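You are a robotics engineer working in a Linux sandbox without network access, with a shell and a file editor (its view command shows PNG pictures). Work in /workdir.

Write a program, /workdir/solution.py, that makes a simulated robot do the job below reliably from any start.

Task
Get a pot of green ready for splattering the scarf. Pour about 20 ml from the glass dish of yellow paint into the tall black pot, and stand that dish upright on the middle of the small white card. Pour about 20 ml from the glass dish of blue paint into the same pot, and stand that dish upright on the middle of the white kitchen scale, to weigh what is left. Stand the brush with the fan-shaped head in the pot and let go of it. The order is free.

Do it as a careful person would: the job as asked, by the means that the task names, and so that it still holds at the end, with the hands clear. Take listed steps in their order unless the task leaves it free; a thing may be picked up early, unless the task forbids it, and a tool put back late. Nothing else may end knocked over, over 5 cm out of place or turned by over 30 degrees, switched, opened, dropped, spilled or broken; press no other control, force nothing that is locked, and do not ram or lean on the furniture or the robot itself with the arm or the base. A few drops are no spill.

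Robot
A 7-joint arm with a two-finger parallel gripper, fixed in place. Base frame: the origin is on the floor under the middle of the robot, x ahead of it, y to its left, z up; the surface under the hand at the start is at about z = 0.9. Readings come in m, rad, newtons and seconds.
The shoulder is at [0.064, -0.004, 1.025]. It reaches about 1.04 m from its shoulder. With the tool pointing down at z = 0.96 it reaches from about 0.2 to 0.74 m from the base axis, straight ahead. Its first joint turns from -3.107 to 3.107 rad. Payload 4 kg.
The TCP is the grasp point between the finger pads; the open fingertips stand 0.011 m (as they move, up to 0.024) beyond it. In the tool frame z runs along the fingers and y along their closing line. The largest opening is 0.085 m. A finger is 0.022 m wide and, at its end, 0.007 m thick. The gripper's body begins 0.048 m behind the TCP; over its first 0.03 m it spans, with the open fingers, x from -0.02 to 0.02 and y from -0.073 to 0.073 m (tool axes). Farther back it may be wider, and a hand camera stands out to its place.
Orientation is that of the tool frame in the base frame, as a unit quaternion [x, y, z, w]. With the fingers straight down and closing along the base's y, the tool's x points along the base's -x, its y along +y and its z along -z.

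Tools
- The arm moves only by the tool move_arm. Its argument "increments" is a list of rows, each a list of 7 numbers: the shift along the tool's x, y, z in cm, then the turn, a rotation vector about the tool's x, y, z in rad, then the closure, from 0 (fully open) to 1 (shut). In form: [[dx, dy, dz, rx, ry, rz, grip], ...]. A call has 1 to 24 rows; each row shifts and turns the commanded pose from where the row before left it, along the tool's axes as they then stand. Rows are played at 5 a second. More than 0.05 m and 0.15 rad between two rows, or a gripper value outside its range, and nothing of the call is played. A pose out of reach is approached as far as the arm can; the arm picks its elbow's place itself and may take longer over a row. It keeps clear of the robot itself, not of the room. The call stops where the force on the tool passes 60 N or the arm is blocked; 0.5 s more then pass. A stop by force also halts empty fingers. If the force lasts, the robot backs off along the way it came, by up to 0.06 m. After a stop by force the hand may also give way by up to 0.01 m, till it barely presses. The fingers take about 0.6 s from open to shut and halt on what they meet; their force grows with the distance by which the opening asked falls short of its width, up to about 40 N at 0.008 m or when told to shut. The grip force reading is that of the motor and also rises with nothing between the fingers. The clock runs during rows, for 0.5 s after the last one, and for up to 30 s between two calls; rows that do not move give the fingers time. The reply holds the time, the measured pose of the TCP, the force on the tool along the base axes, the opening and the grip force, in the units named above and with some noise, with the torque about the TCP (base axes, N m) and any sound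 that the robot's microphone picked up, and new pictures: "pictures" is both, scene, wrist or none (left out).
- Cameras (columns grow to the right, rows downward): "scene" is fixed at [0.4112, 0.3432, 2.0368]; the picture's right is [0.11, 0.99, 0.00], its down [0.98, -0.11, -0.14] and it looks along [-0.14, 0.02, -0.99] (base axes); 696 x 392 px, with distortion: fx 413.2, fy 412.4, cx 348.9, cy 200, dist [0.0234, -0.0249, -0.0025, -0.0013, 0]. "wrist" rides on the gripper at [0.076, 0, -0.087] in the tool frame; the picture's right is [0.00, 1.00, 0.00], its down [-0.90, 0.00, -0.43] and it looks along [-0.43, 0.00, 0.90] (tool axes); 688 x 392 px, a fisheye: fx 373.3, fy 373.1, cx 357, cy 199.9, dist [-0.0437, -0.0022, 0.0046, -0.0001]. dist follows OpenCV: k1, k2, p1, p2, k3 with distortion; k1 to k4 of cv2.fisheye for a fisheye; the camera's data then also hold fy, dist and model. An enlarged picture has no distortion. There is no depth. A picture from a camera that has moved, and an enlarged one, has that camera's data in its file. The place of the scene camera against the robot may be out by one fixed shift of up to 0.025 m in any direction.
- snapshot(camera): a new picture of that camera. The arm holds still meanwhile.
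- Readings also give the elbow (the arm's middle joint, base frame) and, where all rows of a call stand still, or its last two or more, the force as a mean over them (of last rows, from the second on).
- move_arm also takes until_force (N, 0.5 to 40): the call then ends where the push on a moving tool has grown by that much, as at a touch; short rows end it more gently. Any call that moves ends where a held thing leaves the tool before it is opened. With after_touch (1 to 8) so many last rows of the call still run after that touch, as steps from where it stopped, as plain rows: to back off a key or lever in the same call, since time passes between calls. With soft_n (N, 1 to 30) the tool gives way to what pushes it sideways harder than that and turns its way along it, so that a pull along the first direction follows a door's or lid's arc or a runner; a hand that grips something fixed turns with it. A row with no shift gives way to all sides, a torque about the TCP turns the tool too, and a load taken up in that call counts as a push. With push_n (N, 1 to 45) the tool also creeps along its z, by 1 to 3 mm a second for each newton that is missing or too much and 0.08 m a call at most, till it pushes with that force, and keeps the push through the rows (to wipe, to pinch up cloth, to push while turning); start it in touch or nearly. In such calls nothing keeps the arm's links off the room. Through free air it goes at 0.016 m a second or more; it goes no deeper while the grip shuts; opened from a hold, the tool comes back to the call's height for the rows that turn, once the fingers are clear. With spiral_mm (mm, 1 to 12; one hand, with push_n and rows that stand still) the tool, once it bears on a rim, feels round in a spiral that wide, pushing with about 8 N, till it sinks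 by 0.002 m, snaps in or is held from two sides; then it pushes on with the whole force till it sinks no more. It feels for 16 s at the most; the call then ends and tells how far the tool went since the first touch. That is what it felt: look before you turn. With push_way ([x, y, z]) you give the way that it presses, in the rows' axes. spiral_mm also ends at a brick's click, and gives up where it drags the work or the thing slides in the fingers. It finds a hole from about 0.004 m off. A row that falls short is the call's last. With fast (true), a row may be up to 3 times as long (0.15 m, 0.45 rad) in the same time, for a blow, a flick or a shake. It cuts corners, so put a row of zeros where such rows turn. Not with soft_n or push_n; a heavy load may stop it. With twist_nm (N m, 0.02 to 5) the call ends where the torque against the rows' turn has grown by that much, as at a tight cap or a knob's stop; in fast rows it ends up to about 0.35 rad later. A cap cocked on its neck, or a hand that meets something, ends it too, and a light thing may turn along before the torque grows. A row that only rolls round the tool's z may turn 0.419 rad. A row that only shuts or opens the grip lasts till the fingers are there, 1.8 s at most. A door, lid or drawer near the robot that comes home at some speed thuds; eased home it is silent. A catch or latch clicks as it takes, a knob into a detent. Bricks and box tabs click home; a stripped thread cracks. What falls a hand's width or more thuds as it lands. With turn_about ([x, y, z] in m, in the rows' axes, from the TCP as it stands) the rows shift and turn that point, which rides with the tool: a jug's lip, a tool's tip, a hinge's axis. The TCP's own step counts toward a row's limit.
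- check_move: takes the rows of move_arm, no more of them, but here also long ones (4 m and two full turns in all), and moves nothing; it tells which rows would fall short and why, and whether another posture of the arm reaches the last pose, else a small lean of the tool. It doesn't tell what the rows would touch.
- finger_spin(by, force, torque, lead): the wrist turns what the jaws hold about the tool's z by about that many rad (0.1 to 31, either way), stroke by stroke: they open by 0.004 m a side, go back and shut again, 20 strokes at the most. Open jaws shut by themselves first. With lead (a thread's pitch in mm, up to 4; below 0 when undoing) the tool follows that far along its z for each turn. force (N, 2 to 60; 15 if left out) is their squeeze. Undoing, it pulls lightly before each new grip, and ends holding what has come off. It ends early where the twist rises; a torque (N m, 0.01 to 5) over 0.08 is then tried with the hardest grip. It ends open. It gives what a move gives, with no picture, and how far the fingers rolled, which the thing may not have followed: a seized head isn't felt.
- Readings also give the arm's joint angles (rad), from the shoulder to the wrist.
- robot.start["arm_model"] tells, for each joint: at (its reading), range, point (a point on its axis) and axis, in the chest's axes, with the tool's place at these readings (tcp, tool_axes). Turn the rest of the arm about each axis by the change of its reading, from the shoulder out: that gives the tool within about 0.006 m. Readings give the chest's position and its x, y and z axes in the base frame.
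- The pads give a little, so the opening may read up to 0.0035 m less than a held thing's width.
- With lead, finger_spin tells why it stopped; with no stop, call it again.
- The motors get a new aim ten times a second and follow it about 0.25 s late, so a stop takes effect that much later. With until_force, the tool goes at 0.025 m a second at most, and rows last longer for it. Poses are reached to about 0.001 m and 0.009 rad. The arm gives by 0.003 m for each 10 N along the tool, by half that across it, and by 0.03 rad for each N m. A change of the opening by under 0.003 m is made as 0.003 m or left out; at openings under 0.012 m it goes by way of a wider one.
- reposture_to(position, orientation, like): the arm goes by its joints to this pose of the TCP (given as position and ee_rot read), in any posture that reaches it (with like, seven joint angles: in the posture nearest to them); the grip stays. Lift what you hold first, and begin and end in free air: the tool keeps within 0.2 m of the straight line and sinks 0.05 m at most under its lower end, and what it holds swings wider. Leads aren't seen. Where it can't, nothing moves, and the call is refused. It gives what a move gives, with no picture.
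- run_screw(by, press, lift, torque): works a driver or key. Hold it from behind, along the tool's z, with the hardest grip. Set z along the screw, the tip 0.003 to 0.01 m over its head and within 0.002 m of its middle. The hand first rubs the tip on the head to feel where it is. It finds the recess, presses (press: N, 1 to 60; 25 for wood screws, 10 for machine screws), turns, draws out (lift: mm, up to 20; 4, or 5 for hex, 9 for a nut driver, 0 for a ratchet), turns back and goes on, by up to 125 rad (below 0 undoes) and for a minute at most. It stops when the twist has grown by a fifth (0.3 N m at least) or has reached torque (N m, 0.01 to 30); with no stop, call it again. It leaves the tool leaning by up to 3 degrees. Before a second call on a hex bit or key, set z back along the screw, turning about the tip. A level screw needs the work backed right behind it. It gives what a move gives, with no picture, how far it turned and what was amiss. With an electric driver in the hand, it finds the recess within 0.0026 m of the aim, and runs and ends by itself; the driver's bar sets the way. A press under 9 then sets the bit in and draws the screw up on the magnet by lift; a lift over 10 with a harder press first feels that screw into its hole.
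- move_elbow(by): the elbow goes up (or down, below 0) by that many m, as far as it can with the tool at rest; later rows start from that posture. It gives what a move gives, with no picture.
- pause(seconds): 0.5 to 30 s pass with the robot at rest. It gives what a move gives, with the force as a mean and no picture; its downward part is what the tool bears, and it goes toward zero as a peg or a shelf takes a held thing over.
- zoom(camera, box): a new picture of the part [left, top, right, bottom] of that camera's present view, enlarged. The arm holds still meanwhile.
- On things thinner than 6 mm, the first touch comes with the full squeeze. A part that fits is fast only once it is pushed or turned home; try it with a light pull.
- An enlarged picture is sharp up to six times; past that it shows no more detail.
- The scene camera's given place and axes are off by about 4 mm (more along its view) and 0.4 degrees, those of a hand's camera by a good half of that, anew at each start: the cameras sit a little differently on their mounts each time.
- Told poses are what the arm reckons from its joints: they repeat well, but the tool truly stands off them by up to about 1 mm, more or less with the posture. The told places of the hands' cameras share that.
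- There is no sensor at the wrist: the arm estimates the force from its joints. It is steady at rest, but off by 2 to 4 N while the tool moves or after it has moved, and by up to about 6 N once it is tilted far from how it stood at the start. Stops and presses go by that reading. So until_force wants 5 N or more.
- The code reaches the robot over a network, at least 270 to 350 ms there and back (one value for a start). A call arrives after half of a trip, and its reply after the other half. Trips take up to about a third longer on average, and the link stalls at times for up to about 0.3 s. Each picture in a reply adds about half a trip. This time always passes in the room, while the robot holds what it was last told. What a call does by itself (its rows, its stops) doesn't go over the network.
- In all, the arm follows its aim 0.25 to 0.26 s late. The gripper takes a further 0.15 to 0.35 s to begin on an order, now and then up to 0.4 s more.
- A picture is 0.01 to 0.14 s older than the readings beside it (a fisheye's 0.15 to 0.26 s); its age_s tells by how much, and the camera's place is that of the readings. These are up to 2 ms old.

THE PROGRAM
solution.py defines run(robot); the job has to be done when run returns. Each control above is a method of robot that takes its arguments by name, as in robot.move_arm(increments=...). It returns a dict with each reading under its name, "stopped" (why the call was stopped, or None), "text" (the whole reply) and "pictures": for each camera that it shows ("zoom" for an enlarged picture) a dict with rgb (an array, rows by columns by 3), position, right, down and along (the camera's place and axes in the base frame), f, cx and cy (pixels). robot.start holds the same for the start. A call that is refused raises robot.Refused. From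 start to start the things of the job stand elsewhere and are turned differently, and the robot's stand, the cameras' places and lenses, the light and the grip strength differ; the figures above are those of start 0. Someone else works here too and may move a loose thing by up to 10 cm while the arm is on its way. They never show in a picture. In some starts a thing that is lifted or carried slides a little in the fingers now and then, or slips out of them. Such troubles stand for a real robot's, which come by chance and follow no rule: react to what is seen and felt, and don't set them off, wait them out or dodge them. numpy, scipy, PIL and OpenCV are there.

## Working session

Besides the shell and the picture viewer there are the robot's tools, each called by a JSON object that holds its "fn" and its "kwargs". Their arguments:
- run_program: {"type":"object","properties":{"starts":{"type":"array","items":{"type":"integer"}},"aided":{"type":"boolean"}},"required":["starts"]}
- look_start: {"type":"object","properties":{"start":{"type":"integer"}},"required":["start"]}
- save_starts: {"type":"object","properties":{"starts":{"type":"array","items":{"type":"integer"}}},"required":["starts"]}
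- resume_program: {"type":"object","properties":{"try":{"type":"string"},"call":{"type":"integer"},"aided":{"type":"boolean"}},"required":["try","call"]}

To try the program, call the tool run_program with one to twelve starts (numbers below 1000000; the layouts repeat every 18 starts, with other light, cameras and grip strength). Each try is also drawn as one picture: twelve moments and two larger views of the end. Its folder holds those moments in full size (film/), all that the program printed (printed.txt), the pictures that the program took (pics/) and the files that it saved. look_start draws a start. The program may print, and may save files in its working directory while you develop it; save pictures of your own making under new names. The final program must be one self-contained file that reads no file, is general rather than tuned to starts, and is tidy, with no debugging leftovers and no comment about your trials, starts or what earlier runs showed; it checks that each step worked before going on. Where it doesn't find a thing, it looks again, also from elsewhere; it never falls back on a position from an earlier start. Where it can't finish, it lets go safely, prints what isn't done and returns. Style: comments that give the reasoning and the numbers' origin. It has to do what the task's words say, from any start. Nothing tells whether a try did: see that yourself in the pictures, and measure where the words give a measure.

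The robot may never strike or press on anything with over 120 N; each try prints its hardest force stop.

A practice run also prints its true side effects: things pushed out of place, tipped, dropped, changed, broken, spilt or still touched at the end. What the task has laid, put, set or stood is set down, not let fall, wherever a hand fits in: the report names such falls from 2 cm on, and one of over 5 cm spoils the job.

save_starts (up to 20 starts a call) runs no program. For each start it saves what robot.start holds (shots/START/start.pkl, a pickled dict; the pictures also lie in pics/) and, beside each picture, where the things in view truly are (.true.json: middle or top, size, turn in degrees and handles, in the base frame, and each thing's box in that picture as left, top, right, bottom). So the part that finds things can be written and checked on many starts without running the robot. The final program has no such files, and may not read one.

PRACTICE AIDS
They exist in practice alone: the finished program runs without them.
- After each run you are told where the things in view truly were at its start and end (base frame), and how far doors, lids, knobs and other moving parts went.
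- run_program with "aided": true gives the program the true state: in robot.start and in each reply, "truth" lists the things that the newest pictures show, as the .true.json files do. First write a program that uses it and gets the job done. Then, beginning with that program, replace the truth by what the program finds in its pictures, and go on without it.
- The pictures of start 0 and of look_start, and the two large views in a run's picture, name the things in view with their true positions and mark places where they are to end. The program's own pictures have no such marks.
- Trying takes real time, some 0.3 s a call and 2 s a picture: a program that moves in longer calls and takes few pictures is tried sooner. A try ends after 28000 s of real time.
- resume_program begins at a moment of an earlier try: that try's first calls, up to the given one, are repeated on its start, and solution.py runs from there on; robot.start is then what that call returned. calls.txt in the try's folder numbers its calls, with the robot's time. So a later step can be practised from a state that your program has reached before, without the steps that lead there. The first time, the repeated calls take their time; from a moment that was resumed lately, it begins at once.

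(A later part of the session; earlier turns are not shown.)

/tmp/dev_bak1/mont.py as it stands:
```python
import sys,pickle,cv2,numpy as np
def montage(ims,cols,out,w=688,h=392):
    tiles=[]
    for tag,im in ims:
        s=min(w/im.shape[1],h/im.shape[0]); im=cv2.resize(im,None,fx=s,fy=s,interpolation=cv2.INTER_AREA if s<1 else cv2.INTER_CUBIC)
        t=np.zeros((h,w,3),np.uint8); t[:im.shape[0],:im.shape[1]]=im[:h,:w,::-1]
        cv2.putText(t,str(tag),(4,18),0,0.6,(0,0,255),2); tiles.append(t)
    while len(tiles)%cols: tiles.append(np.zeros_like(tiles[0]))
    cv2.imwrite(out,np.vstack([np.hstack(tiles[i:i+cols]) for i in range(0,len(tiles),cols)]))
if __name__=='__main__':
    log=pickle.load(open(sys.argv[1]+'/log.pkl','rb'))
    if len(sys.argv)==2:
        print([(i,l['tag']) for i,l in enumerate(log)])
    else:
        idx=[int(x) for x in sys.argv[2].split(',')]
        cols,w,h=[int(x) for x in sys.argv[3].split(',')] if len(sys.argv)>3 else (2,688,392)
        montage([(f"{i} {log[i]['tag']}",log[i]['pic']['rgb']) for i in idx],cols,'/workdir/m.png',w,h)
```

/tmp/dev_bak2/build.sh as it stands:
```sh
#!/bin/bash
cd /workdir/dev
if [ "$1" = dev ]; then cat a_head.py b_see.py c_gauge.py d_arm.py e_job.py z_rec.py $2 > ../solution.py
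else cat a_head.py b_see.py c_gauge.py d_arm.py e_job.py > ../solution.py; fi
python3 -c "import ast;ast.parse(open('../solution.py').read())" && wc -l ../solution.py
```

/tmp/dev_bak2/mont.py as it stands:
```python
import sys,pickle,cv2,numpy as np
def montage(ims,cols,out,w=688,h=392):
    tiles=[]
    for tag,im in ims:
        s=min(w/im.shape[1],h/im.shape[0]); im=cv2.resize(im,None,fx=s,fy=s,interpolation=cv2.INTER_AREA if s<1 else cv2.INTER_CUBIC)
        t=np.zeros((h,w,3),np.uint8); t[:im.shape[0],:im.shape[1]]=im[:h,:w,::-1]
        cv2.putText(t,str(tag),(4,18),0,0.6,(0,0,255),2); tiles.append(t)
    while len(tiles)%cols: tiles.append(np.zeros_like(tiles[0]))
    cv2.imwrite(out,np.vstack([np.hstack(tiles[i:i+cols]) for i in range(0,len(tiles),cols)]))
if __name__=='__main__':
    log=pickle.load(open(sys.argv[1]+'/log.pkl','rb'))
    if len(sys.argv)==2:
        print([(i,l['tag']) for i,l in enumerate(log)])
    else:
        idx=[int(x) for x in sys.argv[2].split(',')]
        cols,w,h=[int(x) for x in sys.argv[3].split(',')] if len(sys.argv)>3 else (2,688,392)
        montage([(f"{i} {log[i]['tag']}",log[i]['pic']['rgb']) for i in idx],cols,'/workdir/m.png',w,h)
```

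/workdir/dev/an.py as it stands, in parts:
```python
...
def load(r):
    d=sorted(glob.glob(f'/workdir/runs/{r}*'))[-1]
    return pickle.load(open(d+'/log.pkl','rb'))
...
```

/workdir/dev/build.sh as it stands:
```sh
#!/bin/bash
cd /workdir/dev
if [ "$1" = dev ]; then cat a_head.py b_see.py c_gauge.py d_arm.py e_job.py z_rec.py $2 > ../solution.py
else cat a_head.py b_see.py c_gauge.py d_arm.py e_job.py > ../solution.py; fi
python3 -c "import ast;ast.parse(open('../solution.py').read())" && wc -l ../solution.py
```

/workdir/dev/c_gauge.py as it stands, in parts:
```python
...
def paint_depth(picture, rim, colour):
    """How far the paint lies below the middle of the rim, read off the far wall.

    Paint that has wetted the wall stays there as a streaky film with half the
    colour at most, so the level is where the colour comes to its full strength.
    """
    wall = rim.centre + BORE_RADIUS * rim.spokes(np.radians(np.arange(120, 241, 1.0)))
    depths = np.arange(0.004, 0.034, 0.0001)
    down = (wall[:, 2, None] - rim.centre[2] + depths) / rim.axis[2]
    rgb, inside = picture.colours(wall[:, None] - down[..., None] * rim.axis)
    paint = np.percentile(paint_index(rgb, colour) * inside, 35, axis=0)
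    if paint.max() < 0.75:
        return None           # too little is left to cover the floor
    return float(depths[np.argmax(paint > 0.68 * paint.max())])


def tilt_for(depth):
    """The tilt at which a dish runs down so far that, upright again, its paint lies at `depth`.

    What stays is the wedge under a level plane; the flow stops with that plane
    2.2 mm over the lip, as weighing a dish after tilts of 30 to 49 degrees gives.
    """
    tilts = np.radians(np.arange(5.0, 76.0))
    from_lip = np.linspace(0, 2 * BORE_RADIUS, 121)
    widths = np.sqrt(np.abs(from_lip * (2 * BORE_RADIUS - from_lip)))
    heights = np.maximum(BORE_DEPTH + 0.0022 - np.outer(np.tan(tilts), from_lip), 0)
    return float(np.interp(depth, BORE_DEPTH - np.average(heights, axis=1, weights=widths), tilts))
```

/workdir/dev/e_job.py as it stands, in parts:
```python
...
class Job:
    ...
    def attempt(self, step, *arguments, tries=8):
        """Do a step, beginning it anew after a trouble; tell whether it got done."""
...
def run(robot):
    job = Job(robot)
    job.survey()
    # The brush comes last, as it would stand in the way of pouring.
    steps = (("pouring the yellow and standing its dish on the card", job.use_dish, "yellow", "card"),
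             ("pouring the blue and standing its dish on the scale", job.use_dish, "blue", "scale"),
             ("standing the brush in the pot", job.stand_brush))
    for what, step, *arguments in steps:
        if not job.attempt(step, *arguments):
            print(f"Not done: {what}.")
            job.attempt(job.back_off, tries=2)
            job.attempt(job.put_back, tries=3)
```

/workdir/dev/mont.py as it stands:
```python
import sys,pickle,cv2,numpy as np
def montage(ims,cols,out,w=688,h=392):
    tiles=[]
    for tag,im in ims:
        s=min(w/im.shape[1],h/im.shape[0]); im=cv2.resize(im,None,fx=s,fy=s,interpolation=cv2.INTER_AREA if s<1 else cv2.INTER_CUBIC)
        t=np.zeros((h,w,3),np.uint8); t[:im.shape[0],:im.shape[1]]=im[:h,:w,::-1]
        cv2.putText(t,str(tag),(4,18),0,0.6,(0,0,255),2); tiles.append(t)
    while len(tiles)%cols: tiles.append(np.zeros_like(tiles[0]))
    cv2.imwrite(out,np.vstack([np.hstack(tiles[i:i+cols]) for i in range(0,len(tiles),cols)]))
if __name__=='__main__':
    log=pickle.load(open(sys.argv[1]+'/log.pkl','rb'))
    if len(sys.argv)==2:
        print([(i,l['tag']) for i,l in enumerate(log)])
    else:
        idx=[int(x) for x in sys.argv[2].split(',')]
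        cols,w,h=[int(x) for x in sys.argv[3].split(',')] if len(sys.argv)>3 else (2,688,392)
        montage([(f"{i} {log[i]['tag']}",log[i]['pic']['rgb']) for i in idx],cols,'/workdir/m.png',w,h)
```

{"fn": "run_program", "kwargs": {"starts": [116,113,122,123,54018,119], "aided": true}}

```text
start 116: the program ran to its end; ended at 93 s after 46 calls; force stops 0; side effects: none; picture: runs/019_start116/film.png
truly, at the start (base frame, m): yellow paint dish middle [0.489, 0.338, 0.918], turned 137.0 degrees; brush pot middle [0.339, 0.432, 0.962], turned 122.0 degrees; blank gift card middle [0.645, -0.039, 0.9], turned -95.0 degrees; blue paint dish middle [0.25, 0.488, 0.918], turned -132.0 degrees; kitchen scale pan top [0.126, 0.578, 0.918], turned -45.0 degrees; fan brush middle [0.443, 0.158, 0.904], turned 118.0 degrees
truly, at the end (base frame, m): yellow paint dish middle [0.125, 0.579, 0.936], turned -171.0 degrees; brush pot middle [0.339, 0.432, 0.962], turned 122.0 degrees; blank gift card middle [0.645, -0.039, 0.9], turned -95.0 degrees; blue paint dish middle [0.25, 0.488, 0.918], turned -132.0 degrees; kitchen scale pan top [0.126, 0.578, 0.918], turned -45.0 degrees; fan brush middle [0.443, 0.158, 0.904], turned 118.0 degrees; kitchen scale tare button middle [0.091, 0.466, 0.919], slid to -0.0 (shut 0.0, open 0.002); kitchen scale middle [0.113, 0.566, 0.909], turned -45.0 degrees
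truly, parts that move: kitchen scale tare button slides from 0 (shut) to 2 (open) mm: -0 at the start, -0 to -0 on the way, -0 at the end
  gauge t=23 pick_dish yellow rim [ 1.6 -0.  -5.5] lean 20.0 depth 13.4
  gauge t=30 check_grip yellow rim [ 1.7 -0.  -5.5] lean 20.4 depth 13.2
  gauge t=39 check_grip yellow rim [ 3.1 -0.  -4.9] lean 20.4 depth 13.8
  gauge t=63 pour yellow rim [ 3.3 -0.  -4.5] lean 20.3 depth 19.9
  gauge t=67 stand_dish yellow rim [  4.2  -0.  -10.7] lean 19.7 depth 20.5
  gauge t=85 stand_dish yellow rim [  4.5  -0.  -15.7] lean 19.6 depth 19.9
By its level, about 19 ml of the yellow is poured; the dish stands 1 mm from the middle of the scale.

start 113: the program ran to its end; ended at 91 s after 46 calls; force stops 0; side effects: none; picture: runs/019_start113/film.png
truly, at the start (base frame, m): yellow paint dish middle [0.536, 0.219, 0.918], turned 144.0 degrees; brush pot middle [0.394, 0.34, 0.962], turned 89.0 degrees; blank gift card middle [0.56, -0.013, 0.9], turned 178.0 degrees; blue paint dish middle [0.258, 0.425, 0.918], turned 82.0 degrees; kitchen scale pan top [0.126, 0.508, 0.918], turned -45.0 degrees; fan brush middle [0.39, 0.15, 0.904], turned -28.0 degrees; kitchen scale tare button middle [0.091, 0.395, 0.919], slid to -0.0 (shut 0.0, open 0.002); kitchen scale middle [0.113, 0.495, 0.909], turned -45.0 degrees
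truly, at the end (base frame, m): yellow paint dish middle [0.126, 0.508, 0.936], turned -161.0 degrees; brush pot middle [0.394, 0.34, 0.962], turned 89.0 degrees; blank gift card middle [0.56, -0.013, 0.9], turned 178.0 degrees; blue paint dish middle [0.258, 0.425, 0.918], turned 82.0 degrees; kitchen scale pan top [0.126, 0.508, 0.918], turned -45.0 degrees; fan brush middle [0.39, 0.15, 0.904], turned -28.0 degrees; kitchen scale tare button middle [0.091, 0.395, 0.919], slid to -0.0 (shut 0.0, open 0.002); kitchen scale middle [0.113, 0.495, 0.909], turned -45.0 degrees
truly, parts that move: kitchen scale tare button slides from 0 (shut) to 2 (open) mm: -0 at the start, -0 to -0 on the way, -0 at the end
  gauge t=21 pick_dish yellow rim [ 2.  -0.  -6.8] lean 19.8 depth 13.3
  gauge t=28 check_grip yellow rim [ 2.2 -0.  -4.6] lean 21.0 depth 13.0
  gauge t=37 check_grip yellow rim [ 1.7  0.  -4.9] lean 21.1 depth 13.7
  gauge t=61 pour yellow rim [ 1.6  0.  -5.1] lean 21.2 depth 19.6
  gauge t=65 stand_dish yellow rim [ 2.3  0.  -4.4] lean 21.2 depth 19.1
  gauge t=82 stand_dish yellow rim [ 1.3  0.  -4.9] lean 21.3 depth 19.5
By its level, about 18 ml of the yellow is poured; the dish stands 1 mm from the middle of the scale.

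start 122: the program ran to its end; ended at 97 s after 46 calls; force stops 0; side effects: none; picture: runs/019_start122/film.png
truly, at the start (base frame, m): yellow paint dish middle [0.554, 0.316, 0.918], turned 179.0 degrees; brush pot middle [0.471, 0.41, 0.962], turned -14.0 degrees; blank gift card middle [0.661, 0.205, 0.9], turned 157.0 degrees; blue paint dish middle [0.288, 0.483, 0.918], turned 53.0 degrees; kitchen scale pan top [0.161, 0.614, 0.918], turned -45.0 degrees; fan brush middle [0.478, 0.141, 0.904], turned 163.0 degrees
truly, at the end (base frame, m): yellow paint dish middle [0.16, 0.614, 0.936], turned -174.0 degrees; brush pot middle [0.471, 0.41, 0.962], turned -14.0 degrees; blank gift card middle [0.661, 0.205, 0.9], turned 157.0 degrees; blue paint dish middle [0.288, 0.483, 0.918], turned 53.0 degrees; kitchen scale pan top [0.161, 0.614, 0.918], turned -45.0 degrees; fan brush middle [0.478, 0.141, 0.904], turned 163.0 degrees; kitchen scale tare button middle [0.126, 0.501, 0.919], slid to -0.0 (shut 0.0, open 0.002); kitchen scale middle [0.148, 0.601, 0.909], turned -45.0 degrees
truly, parts that move: kitchen scale tare button slides from 0 (shut) to 2 (open) mm: -0 at the start, -0 to -0 on the way, -0 at the end
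  gauge t=24 pick_dish yellow rim [ 1.2  0.  -3.2] lean 19.8 depth 13.5
  gauge t=32 check_grip yellow rim [ 1.2 -0.  -4.2] lean 20.0 depth 13.4
  gauge t=41 check_grip yellow rim [ 2.3 -0.  -3.8] lean 20.1 depth 13.5
  gauge t=65 pour yellow rim [ 2.4 -0.  -3.9] lean 20.2 depth 19.9
  gauge t=70 stand_dish yellow rim [ 1.9 -0.  -8.3] lean 18.6 depth 20.8
  gauge t=87 stand_dish yellow rim [ 1.5 -0.  -8.9] lean 18.4 depth 20.2
By its level, about 19 ml of the yellow is poured; the dish stands 2 mm from the middle of the scale.

start 123: the program ran to its end; ended at 162 s after 76 calls; force stops 0; side effects: none; picture: runs/019_start123/film.png
truly, at the start (base frame, m): yellow paint dish middle [0.559, 0.228, 0.918], turned -56.0 degrees; brush pot middle [0.484, 0.343, 0.962], turned -67.0 degrees; blank gift card middle [0.656, 0.143, 0.9], turned -61.0 degrees; blue paint dish middle [0.307, 0.473, 0.918], turned -173.0 degrees; kitchen scale pan top [0.196, 0.578, 0.918], turned -45.0 degrees; fan brush middle [0.379, 0.267, 0.904], turned -21.0 degrees; kitchen scale tare button middle [0.162, 0.466, 0.919], slid to -0.0 (shut 0.0, open 0.002); kitchen scale middle [0.184, 0.566, 0.909], turned -45.0 degrees
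truly, at the end (base frame, m): yellow paint dish middle [0.197, 0.578, 0.936], turned -28.0 degrees; brush pot middle [0.484, 0.343, 0.962], turned -67.0 degrees; blank gift card middle [0.656, 0.143, 0.9], turned -61.0 degrees; blue paint dish middle [0.307, 0.473, 0.918], turned -173.0 degrees; kitchen scale pan top [0.196, 0.578, 0.918], turned -45.0 degrees; fan brush middle [0.379, 0.267, 0.904], turned -21.0 degrees; kitchen scale tare button middle [0.162, 0.466, 0.919], slid to -0.0 (shut 0.0, open 0.002); kitchen scale middle [0.184, 0.566, 0.909], turned -45.0 degrees
truly, parts that move: kitchen scale tare button slides from 0 (shut) to 2 (open) mm: -0 at the start, -0 to -0 on the way, -0 at the end
  gauge t=20 pick_dish yellow rim [ 2.8  0.  -7.5] lean 19.9 depth 13.6
Trouble: the dish has slipped out of the fingers.
  gauge t=42 pick_dish yellow rim [ 3.   0.  -6.9] lean 19.9 depth 12.3
  gauge t=50 check_grip yellow rim [ 2.3  0.  -4.4] lean 20.4 depth 12.2
  gauge t=58 check_grip yellow rim [ 2.4 -0.  -4. ] lean 20.4 depth 12.6
  gauge t=83 pour yellow rim [ 5.2  0.  -6.7] lean 16.9 depth 17.4
  gauge t=107 pour yellow rim [ 10.   -0.  -11.2] lean 12.3 depth 19.0
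  gauge t=131 pour yellow rim [ 10.6  -0.  -11. ] lean 12.4 depth 20.1
  gauge t=136 stand_dish yellow rim [  9.2   0.  -11.3] lean 13.7 depth 22.2
  gauge t=153 stand_dish yellow rim [  9.2   0.  -12.1] lean 13.6 depth 20.1
By its level, about 19 ml of the yellow is poured; the dish stands 2 mm from the middle of the scale.

start 54018: the program ran to its end; ended at 96 s after 47 calls; force stops 0; side effects: none; picture: runs/019_start54018/film.png
truly, at the start (base frame, m): yellow paint dish middle [0.492, 0.355, 0.918], turned -130.0 degrees; brush pot middle [0.321, 0.43, 0.962], turned 74.0 degrees; blank gift card middle [0.552, 0.095, 0.9], turned -148.0 degrees; blue paint dish middle [0.266, 0.525, 0.918], turned 41.0 degrees; kitchen scale pan top [0.09, 0.614, 0.918], turned -45.0 degrees; fan brush middle [0.325, 0.243, 0.904], turned -59.0 degrees
truly, at the end (base frame, m): yellow paint dish middle [0.09, 0.614, 0.936], turned -78.0 degrees; brush pot middle [0.321, 0.43, 0.962], turned 74.0 degrees; blank gift card middle [0.552, 0.095, 0.9], turned -148.0 degrees; blue paint dish middle [0.266, 0.525, 0.918], turned 41.0 degrees; kitchen scale pan top [0.09, 0.614, 0.918], turned -45.0 degrees; fan brush middle [0.325, 0.243, 0.904], turned -59.0 degrees; kitchen scale tare button middle [0.056, 0.501, 0.919], slid to -0.0 (shut 0.0, open 0.002); kitchen scale middle [0.078, 0.601, 0.909], turned -45.0 degrees
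truly, parts that move: kitchen scale tare button slides from 0 (shut) to 2 (open) mm: -0 at the start, -0 to -0 on the way, -0 at the end
  gauge t=23 pick_dish yellow rim [ 1.1  0.  -4.1] lean 20.0 depth 13.4
  gauge t=31 check_grip yellow rim [ 1.6  0.  -4.1] lean 20.6 depth 13.2
  gauge t=40 check_grip yellow rim [ 1.2  0.  -4.5] lean 20.3 depth 12.3
  gauge t=64 pour yellow rim [ 1.3  0.  -4.1] lean 20.3 depth 19.0
  gauge t=69 stand_dish yellow rim [-0.   0.  -4.7] lean 20.3 depth 19.0
  gauge t=87 stand_dish yellow rim [ 0.4  0.  -5.3] lean 20.1 depth 18.8
By its level, about 15 ml of the yellow is poured; the dish stands 1 mm from the middle of the scale.

start 119: the program ran to its end; ended at 97 s after 46 calls; force stops 0; side effects: none; picture: runs/019_start119/film.png
truly, at the start (base frame, m): yellow paint dish middle [0.532, 0.251, 0.918], turned 141.0 degrees; brush pot middle [0.418, 0.381, 0.962], turned 172.0 degrees; blank gift card middle [0.568, 0.012, 0.9], turned -14.0 degrees; blue paint dish middle [0.276, 0.448, 0.918], turned -66.0 degrees; kitchen scale pan top [0.126, 0.578, 0.918], turned -45.0 degrees; fan brush middle [0.329, 0.22, 0.904], turned 128.0 degrees
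truly, at the end (base frame, m): yellow paint dish middle [0.127, 0.58, 0.936], turned -164.0 degrees; brush pot middle [0.418, 0.381, 0.962], turned 172.0 degrees; blank gift card middle [0.568, 0.012, 0.9], turned -14.0 degrees; blue paint dish middle [0.276, 0.448, 0.918], turned -66.0 degrees; kitchen scale pan top [0.126, 0.578, 0.918], turned -45.0 degrees; fan brush middle [0.329, 0.22, 0.904], turned 128.0 degrees; kitchen scale tare button middle [0.091, 0.466, 0.919], slid to -0.0 (shut 0.0, open 0.002); kitchen scale middle [0.113, 0.566, 0.909], turned -45.0 degrees
truly, parts that move: kitchen scale tare button slides from 0 (shut) to 2 (open) mm: -0 at the start, -0 to -0 on the way, -0 at the end
  gauge t=24 pick_dish yellow rim [-0.5 -0.  -5.3] lean 20.1 depth 13.4
  gauge t=32 check_grip yellow rim [ 0.6 -0.  -5.8] lean 20.2 depth 13.2
  gauge t=41 check_grip yellow rim [-1.6  0.  -6.5] lean 19.8 depth 13.9
  gauge t=66 pour yellow rim [-1.8  0.  -6.4] lean 19.7 depth 20.2
  gauge t=70 stand_dish yellow rim [ 0.1  0.  -6.2] lean 19.7 depth 20.0
  gauge t=88 stand_dish yellow rim [ 0.2  0.  -6.2] lean 19.8 depth 20.7
By its level, about 21 ml of the yellow is poured; the dish stands 2 mm from the middle of the scale.
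```

```bash
cd /workdir/dev; python3 - <<'E'
from an import *
ims=[]
for r in [116,113,122,123,54018,119]:
    log=load('019_start%d'%r)
    e=[e for e in log if e['name']=='zoom' and e['kw']['camera']=='wrist'][-1]
    ims.append((str(r),e['rep']['pictures']['zoom']['rgb']))
montage(ims,6,'/workdir/m.png',260,195)
E
python3 an.py 019_start123 calls 28 56 | cut -c1-170
```

```text
 28 move_arm  t 52.6 [0.4122 0.2843 1.1693] y  40 l 20.0 op0.0659 g21.7 Fz-0.3 use_dish>pour>locate>go_and_look>move Y[0.414, 0.286, 1.157]/0
 29 snapshot  use_dish>pour>locate>go_and_look>picture Y[0.415, 0.286, 1.157]/0
 30 check_mov use_dish>pour>can_follow Y[0.415, 0.286, 1.156]/0
 31 move_arm  t 58.3 [0.5046 0.3185 1.0704] y 129 l 20.5 op0.0659 g21.4 Fz 0.3 use_dish>pour>move Y[0.503, 0.321, 1.058]/1
 32 zoom      use_dish>pour>check_grip>_g>gauge>picture Y[0.503, 0.321, 1.057]/1
 33 snapshot  use_dish>pour>confirm>picture Y[0.503, 0.321, 1.058]/1
 34 move_arm  t 60.8 [0.5014 0.3213 1.0702] y 129 l 20.5 op0.0659 g22.7 Fz 0.4 use_dish>pour>move Y[0.5, 0.323, 1.058]/1
 35 move_arm  t 64.3 [0.5013 0.3219 1.0826] y 129 l -0.0 op0.0659 g21.3 Fz 0.3 use_dish>pour>move Y[0.5, 0.323, 1.072]/16
 36 move_arm  t 67.7 [0.4978 0.3256 1.0939] y 129 l-20.0 op0.0659 g21.3 Fz-1.2 use_dish>pour>move Y[0.499, 0.324, 1.083]/36
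 37 pause     t 73.5 [0.4977 0.3257 1.0941] y 129 l-20.0 op0.0659 g21.2 Fz-1.1 use_dish>pour>wait
 38 move_arm  t 78.8 [0.5013 0.3215 1.0709] y 129 l 20.2 op0.0659 g21.9 Fz 1.0 use_dish>pour>move Y[0.498, 0.326, 1.061]/4
 39 pause     t 82.6 [0.5013 0.3215 1.0709] y 129 l 20.2 op0.0659 g21.2 Fz 1.1 use_dish>pour>wait
 40 zoom      use_dish>pour>_g>gauge>picture
 41 snapshot  use_dish>pour>confirm>picture
 42 move_arm  t 85.1 [0.5026 0.3211 1.0668] y 129 l 17.0 op0.0659 g22.1 Fz-0.4 use_dish>pour>move Y[0.5, 0.325, 1.056]/1
 43 move_arm  t 88.5 [0.5033 0.3208 1.0803] y 129 l -3.0 op0.0659 g21.3 Fz 1.1 use_dish>pour>move Y[0.501, 0.324, 1.072]/17
 44 move_arm  t 91.9 [0.5004 0.3239 1.0932] y 129 l-23.7 op0.0659 g21.6 Fz 0.9 use_dish>pour>move Y[0.5, 0.324, 1.083]/38
 45 pause     t 97.9 [0.5005 0.3237 1.0935] y 129 l-23.7 op0.0659 g21.4 Fz 0.9 use_dish>pour>wait Y[0.5, 0.324, 1.084]/38
 46 move_arm  t103.1 [0.5023 0.3209 1.0669] y 129 l 16.7 op0.0659 g20.8 Fz 1.1 use_dish>pour>move Y[0.496, 0.328, 1.063]/5
 47 pause     t106.9 [0.5023 0.3209 1.0672] y 129 l 16.6 op0.0659 g21.0 Fz 1.1 use_dish>pour>wait
 48 zoom      use_dish>pour>_g>gauge>picture
 49 snapshot  use_dish>pour>confirm>picture
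 50 move_arm  t109.4 [0.5058 0.317  1.0615] y 129 l 12.5 op0.0659 g21.0 Fz 0.9 use_dish>pour>move Y[0.5, 0.324, 1.056]/1
 51 move_arm  t112.8 [0.5069 0.3158 1.0778] y 129 l -7.6 op0.0659 g21.2 Fz 0.1 use_dish>pour>move Y[0.503, 0.321, 1.07]/19
 52 move_arm  t116.2 [0.5043 0.3182 1.0915] y 129 l-28.2 op0.0659 g21.2 Fz 0.3 use_dish>pour>move Y[0.502, 0.321, 1.082]/40
 53 pause     t122.0 [0.5043 0.3181 1.0914] y 129 l-28.2 op0.0659 g20.5 Fz 0.3 use_dish>pour>wait
 54 move_arm  t127.3 [0.5048 0.3176 1.0617] y 129 l 12.2 op0.0659 g21.6 Fz 2.2 use_dish>pour>move Y[0.499, 0.324, 1.057]/1
 55 pause     t131.2 [0.5048 0.3176 1.0617] y 129 l 12.1 op0.0659 g20.4 Fz 2.1 use_dish>pour>wait
 56 zoom      use_dish>pour>_g>gauge>picture
```

View /workdir/m.png

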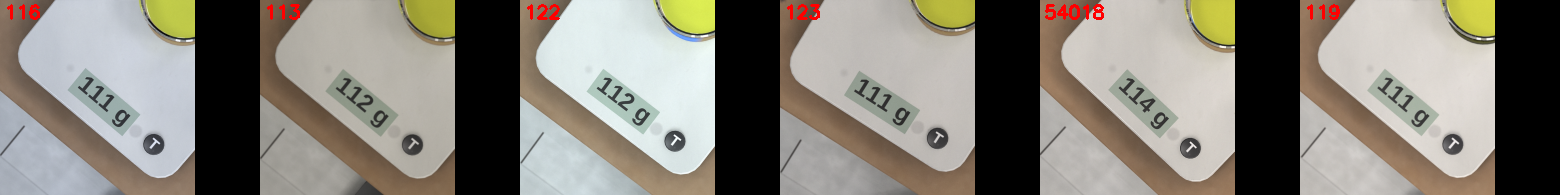

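```bash
cd /workdir/dev; python3 - <<'E'
s=open('c_gauge.py').read()
s=s.replace('''    return float(depths[np.argmax(paint > 0.68 * paint.max())])
''','''    # The yellow's edge shows 0.8 mm higher than the blue's at the same weight of paint.
    return float(depths[np.argmax(paint > 0.68 * paint.max())]) + 0.0008 * (colour == "yellow")
''')
s=s.replace('''    What stays is the wedge under a level plane; the flow stops with that plane
    2.2 mm over the lip, as weighing a dish after tilts of 30 to 49 degrees gives.
''','''    What stays is the wedge under a level plane.  The paint is thick, so its flow
    stops with that plane still 2.4 mm over the lip (calibrated by weight).
''').replace("BORE_DEPTH + 0.0022","BORE_DEPTH + 0.0024")
open('c_gauge.py','w').write(s)
s=open('e_job.py').read()
s=s.replace('''        if not job.attempt(step, *arguments):
''','''        if job.arm.load or not job.attempt(step, *arguments):     # each step needs an empty hand
''')
open('e_job.py','w').write(s)
E
./build.sh; awk 'length>100{print FILENAME": "FNR": "length}' ../solution.py; python3 -m pyflakes ../solution.py 2>&1 | head; sed -n '/^# -* the job/,$p' ../solution.py | sed -n '55,330p'
```

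```text
1131 ../solution.py
../solution.py: 441: 102
../solution.py: 602: 101
../solution.py: 611: 101
../solution.py: 834: 102
../solution.py: 921: 102
../solution.py: 952: 103
../solution.py: 983: 101
../solution.py: 1055: 101
../solution.py: 1078: 101
../solution.py: 1124: 102
python3.13: No module named pyflakes
    def __init__(self, robot):
        self.arm = Arm(robot)
        self.places = {}          # where each thing was last seen
        self.full = {}            # a dish's paint depth before any was poured
        self.tilts = {}           # how far a dish has been tilted over the pot
        self.dosed, self.doubted = set(), set()
        self.taken_from = None    # the pose in which the present load was gripped
        self.rim = None           # a held dish's rim in the tool frame,
        self.level_lean = LEAN    # the lean at which it is level,
        self.eye_error = 0.0      # and by how much the camera sees it too high
        self.head = None          # a held brush's head in the tool frame

    # Finding things

    def note(self, picture, names):
        """Things seen in passing.  Only a clear sight replaces an earlier one: the robot's
        dark stand, or a thing cut by the picture's edge, can score up to about 0.65.
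        """
        for name in names:
            place = FINDERS[name](picture)
            if place and (name not in self.places or place.score > 0.7):
                self.places[name] = place

    def survey(self):
        start = self.arm.robot.start
        for camera in ("scene", "wrist"):
            self.note(Picture(start["pictures"][camera], start, camera == "wrist"),
                      [name for name in FINDERS if name not in self.places])
        first = self.places.get("yellow")
        self.arm.unwind(look_pose(first.point if first else LOOKOUTS[0]))

    def hints(self, name):
        """Where a thing was last seen, where the scene camera has it, and then a search."""
        yield self.places.pop(name, None)
        yield FINDERS[name](self.arm.picture("scene"))
        for lookout in LOOKOUTS:
            yield (FINDERS[name](self.arm.go_and_look(look_pose(lookout)))
                   or FINDERS[name](self.arm.picture("scene")))

    def locate(self, name):
        """A thing's place, once the hand's camera has found it right where it was aimed."""
        for count, place in enumerate(self.hints(name)):
            for _ in range(3):
                if place is None:
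                    break
                aim = place.point
                picture = self.arm.go_and_look(look_pose(aim, turn=(0.0, 0.5, -0.5)[count % 3]))
                place = FINDERS[name](picture)
                if place and apart(place.point, aim) < 0.04:
                    self.note(picture, [other for other in OUTLINES if other != name and (
                        other not in self.places or apart(self.places[other].point, aim) < 0.3)])
                    self.places[name] = place
                    return place
        raise Lost(f"{name} is not to be found")

    def confirm(self, name, **known):
        """A last look from where the hand is, in case the thing was moved while it came."""
        before, place = self.places[name], FINDERS[name](self.arm.picture("wrist"), **known)
        if place is None:
            raise Trouble(f"{name} is no longer where it was")
        self.places[name] = place
        if apart(place.point, before.point) > 0.015 or abs(wrap(place.yaw - before.yaw)) > 0.15:
            raise Trouble(f"{name} has been moved")
        return place

    def doubt(self, name):
        """A close view shows only part of a thing, so it sends the hand back just once."""
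        if name not in self.doubted:
            self.doubted.add(name)
            raise Trouble(f"{name} seems to have been moved")

    def floor_under(self, point):
        scale = self.places.get("scale")
        return SCALE_TOP if scale and gap_beside("scale", scale, point) == 0 else TABLE_Z

    # Choosing a pose

    def clearance(self, pose, opening):
        balls = hand_balls(opening)
        centres = pose.where(balls[:, :3])
        gaps = [np.hypot(gap_beside(name, place, centres),
                         np.maximum(centres[:, 2] - OUTLINES[name][3], 0)) - balls[:, 3]
                for name, place in self.places.items()
                if name in OUTLINES and gap_beside(name, place, pose.point) > 0]
        return np.min(gaps, initial=1.0)

    def roomiest(self, poses, opening, way_there):
        """The pose that is in reach and leaves the hand most room; 2.5 cm is room enough.

        `poses` come in the order of liking, and `way_there` gives the way to one.
        """
        rooms = np.array([self.clearance(pose, opening) for pose in poses])
        liking = np.minimum(rooms, 0.025) - np.linspace(0, 0.008, len(poses))
        for i in np.argsort(-liking):
            if rooms[i] > -0.003 and self.arm.can_follow(way_there(poses[i])):
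                return poses[i]
        raise Trouble("there is no room for the hand")

    def dish_pose(self, point, lean, pivot=(0.0, 0.0, 0.0)):
        """A dish is round, so the hand may come with any yaw."""
        turns = np.radians(sorted(range(-150, 151, 10), key=abs))
        return self.roomiest([Pose(point, outward(point) + turn, lean, 0.0, pivot) for turn in turns],
                             0.085, lambda pose: [self.over(pose), pose])

    @staticmethod
    def over(pose):
        return pose.moved((CARRY_Z - pose.tcp[2]) * UP)

    # The dishes

    def gauge(self, colour):
        """Read how the dish sits between the fingers, and return its paint's depth."""
        pose, held = self.arm.pose, bool(self.arm.load)
        # A held dish may have slid down, by as much as the pads are long.
        guesses = [Rim(pose.where(self.rim) + (self.eye_error - slide) * UP, pose.yaw,
                       self.level_lean - pose.lean) for slide in ((0.0, 0.015) if held else (0.0,))]
        for _ in range(2):
            picture = self.arm.picture("wrist", DISH_BOX)
            support, rim = max((fit_rim(picture, guess, free_pitch=held) for guess in guesses),
                               key=lambda fit: fit[0])
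            if support >= 30:
                self.rim = (rim.centre - self.eye_error * UP - pose.tcp) @ pose.axes * [1, 0, 1]
                # The pitch is read to a degree or so: small changes are mostly noise.
                change = pose.lean + rim.pitch - self.level_lean
                self.level_lean += change * np.clip(abs(change) / np.radians(3), 0.2, 1.0)
                return paint_depth(picture, rim, colour)
        raise Trouble(f"the {colour} dish does not show between the fingers")

    def foot(self):
        """The middle of a held dish's underside, in the tool frame."""
        return self.rim - DISH_HEIGHT * UP @ tool_axes(0.0, self.level_lean)

    def pick_dish(self, colour):
        dish = self.locate(colour)
        floor = self.floor_under(dish.point)
        rim_z = floor + DISH_HEIGHT
        grasp = self.dish_pose(at_height(dish.point, rim_z - RIM_OVER_TCP), LEAN)
        hover = rim_z + 0.027         # the tips are 1 cm over the rim
        self.arm.move(self.over(grasp))
        self.arm.move(grasp.at(hover), speed=0.15)
        dish = self.confirm(colour, floor=floor)
        grasp = Pose(at_height(dish.point, grasp.point[2]), grasp.yaw, LEAN)
        self.arm.move(grasp.at(hover))
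        if self.arm.feel(grasp, speed=0.025):
            raise Trouble("the fingers met something on their way down")
        # The dish stands at a known height, which tells the camera's error on its mount.
        self.rim = RIM_OVER_TCP * UP @ grasp.axes
        self.level_lean, self.eye_error = self.arm.pose.lean, 0.0
        depth = self.gauge(colour)
        self.eye_error = self.arm.pose.where(self.rim)[2] - rim_z
        self.rim -= self.eye_error * UP @ grasp.axes * [1, 0, 1]
        if colour not in self.tilts:
            if depth is None:
                raise Trouble(f"the level of the {colour} paint cannot be read")
            # Paint that has been shaken reads too high, so the lowest level counts.
            self.full[colour] = max(depth, self.full.get(colour, 0.0))
        self.taken_from = grasp.at(floor)
        self.arm.grasp("dish")
        self.arm.move(self.over(grasp), speed=LIFT_SPEED)
        del self.places[colour]

    def check_grip(self, colour):
        """A dish that hangs by its rim, or askew, is stood down to be gripped afresh."""
        self.gauge(colour)
        rim_height = (tool_axes(0.0, self.level_lean) @ self.rim)[2]
        if rim_height < RIM_OVER_TCP - 0.012 or abs(self.level_lean - LEAN) > np.radians(12):
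            self.put_back()
            self.places[colour] = Place(self.taken_from.point)
            raise Trouble(f"the {colour} dish had slid in the fingers")

    def pouring(self, pot, yaw, swing, tilt):
        """The dish tilted towards `yaw + swing`, about its lip on that side.

        The lip is 6 mm past the pot's middle, so paint that creeps down the glass
        before it drops falls inside too, and high enough for the level dish's foot.
        """
        level, way = tool_axes(yaw, self.level_lean), yaw + swing
        axes = Rotation.from_rotvec(tilt * heading(way + np.pi / 2)).as_matrix() @ level
        return Pose.of(at_height(pot.point, POT_TOP + DISH_HEIGHT + 0.014) + 0.006 * heading(way),
                       axes, yaw, pivot=self.rim + DISH_RADIUS * heading(way) @ level)

    def pour(self, colour):
        self.check_grip(colour)
        pot = self.locate("pot")
        rest = self.full[colour] + DOSE
        tilt = self.tilts.get(colour) or tilt_for(rest)
        # Tilting sideways keeps the wrist in reach.  For a far pot the hand points more
        # outwards, and the lip is chosen to one side, still well clear of the finger.
        for turn, swing in np.radians([(90, 0), (-90, 0), (65, 25), (-65, -25), (120, 0), (-120, 0)]):
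            yaw = outward(pot.point) + turn
            if self.arm.can_follow([self.pouring(pot, yaw, swing, t) for t in (0.0, tilt + 0.15)]):
                break
        else:
            raise Trouble("the pot is out of reach for pouring")
        self.arm.move(self.pouring(pot, yaw, swing, 0.0))
        self.check_grip(colour)
        for _ in range(3):
            pot = self.confirm("pot", least=0.46)     # the dish hides half of it
            level_before = self.level_lean
            self.arm.move(self.pouring(pot, yaw, swing, 0.0))
            self.tilts[colour] = tilt
            self.arm.move(self.pouring(pot, yaw, swing, tilt), spin=0.22)
            self.arm.wait(5.0)        # the stream has thinned to drips by then
            self.arm.move(self.pouring(pot, yaw, swing, 0.0), spin=0.26)
            self.arm.wait(3.0)        # for the last drips, and for the level to settle
            depth = self.gauge(colour)
            if level_before - self.level_lean > np.radians(3):
                continue              # the dish turned back in the grip, so it tilted too little
            # Stirred paint reads up to 5 ml too full, while the tilt doses to about 2 ml.
            # So only a gross shortfall is made up for, and by halves.
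            if depth is None or depth > rest - 0.4 * DOSE:
                break
            tilt += (tilt_for(rest) - tilt_for(depth)) / 2
        self.dosed.add(colour)

    def set_down(self, pose, mark=None):
        """Lower the load from 3 cm above `pose` until it bears on something, and let go."""
        self.arm.move(self.over(pose))
        self.arm.move(pose.moved(0.03 * UP), speed=0.15)
        if mark and not outline_in_place(self.arm.picture("wrist"), self.places[mark], MARKS[mark][0]):
            self.doubt(mark)
        if not self.arm.feel(pose.moved(-0.015 * UP)):
            raise Trouble("there is nothing to set it down on")
        self.arm.fingers(0.0 if self.arm.load == "dish" else BRUSH_GRIP)

    def middle_of(self, mark):
        place = self.locate(mark)
        return place.point + MARKS[mark][1] * heading(place.yaw)

    def stand_dish(self, colour, mark):
        middle = self.middle_of(mark)
        self.gauge(colour)
        stand = self.dish_pose(middle, self.level_lean, self.foot())
        self.set_down(stand, mark)
        self.places[colour] = Place(middle)
        self.level_lean = self.arm.pose.lean
        depth = self.gauge(colour)
        self.arm.move(self.over(stand))
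        return depth

    def use_dish(self, colour, mark):
        if not self.arm.load:
            self.pick_dish(colour)
        if colour not in self.dosed:
            self.pour(colour)
        depth = self.stand_dish(colour, mark)
        middle = self.middle_of(mark)
        dish = find_dish(self.arm.picture("wrist"), colour, middle[2])
        if dish is None or apart(dish.point, middle) > 0.012:
            raise Trouble(f"the {colour} dish is not on the middle of the {mark}")
        amount = f"about {20 * (depth - self.full[colour]) / DOSE:.0f} ml" if depth else "nearly all"
        print(f"By its level, {amount} of the {colour} is poured; the dish stands "
              f"{1000 * apart(dish.point, middle):.0f} mm from the middle of the {mark}.")

    # The brush

    def pick_brush(self):
        """Grip the handle near its tail, with the head on the camera's side.

        Then the fingers stay outside the pot, and leaning back turns the head down.
        """
        def grasp(brush, yaw, lean, from_tail):
            spot = brush.point + (from_tail - BRUSH_LENGTH / 2) * heading(brush.yaw)
            return Pose(at_height(spot, TABLE_Z), yaw + wrap(brush.yaw - yaw), lean,
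                        pivot=(0.0, 0.0, 0.023))      # the tips of nearly shut fingers

        def lookout(pose):
            return Pose(at_height(brush.point, CARRY_Z + 0.01), pose.yaw, np.radians(12))

        brush = self.locate("brush")
        turn = wrap(brush.yaw - outward(brush.point))
        turns = [turn] if abs(turn) < 2.6 else [turn, turn - np.sign(turn) * 2 * np.pi]
        pose = self.roomiest([grasp(brush, outward(brush.point) + turn, lean, from_tail)
                              for turn in turns for from_tail in (0.035, 0.022, 0.048)
                              for lean in np.radians([12, 0, -12])],
                             0.034, lambda pose: [lookout(pose), self.over(pose), pose])
```

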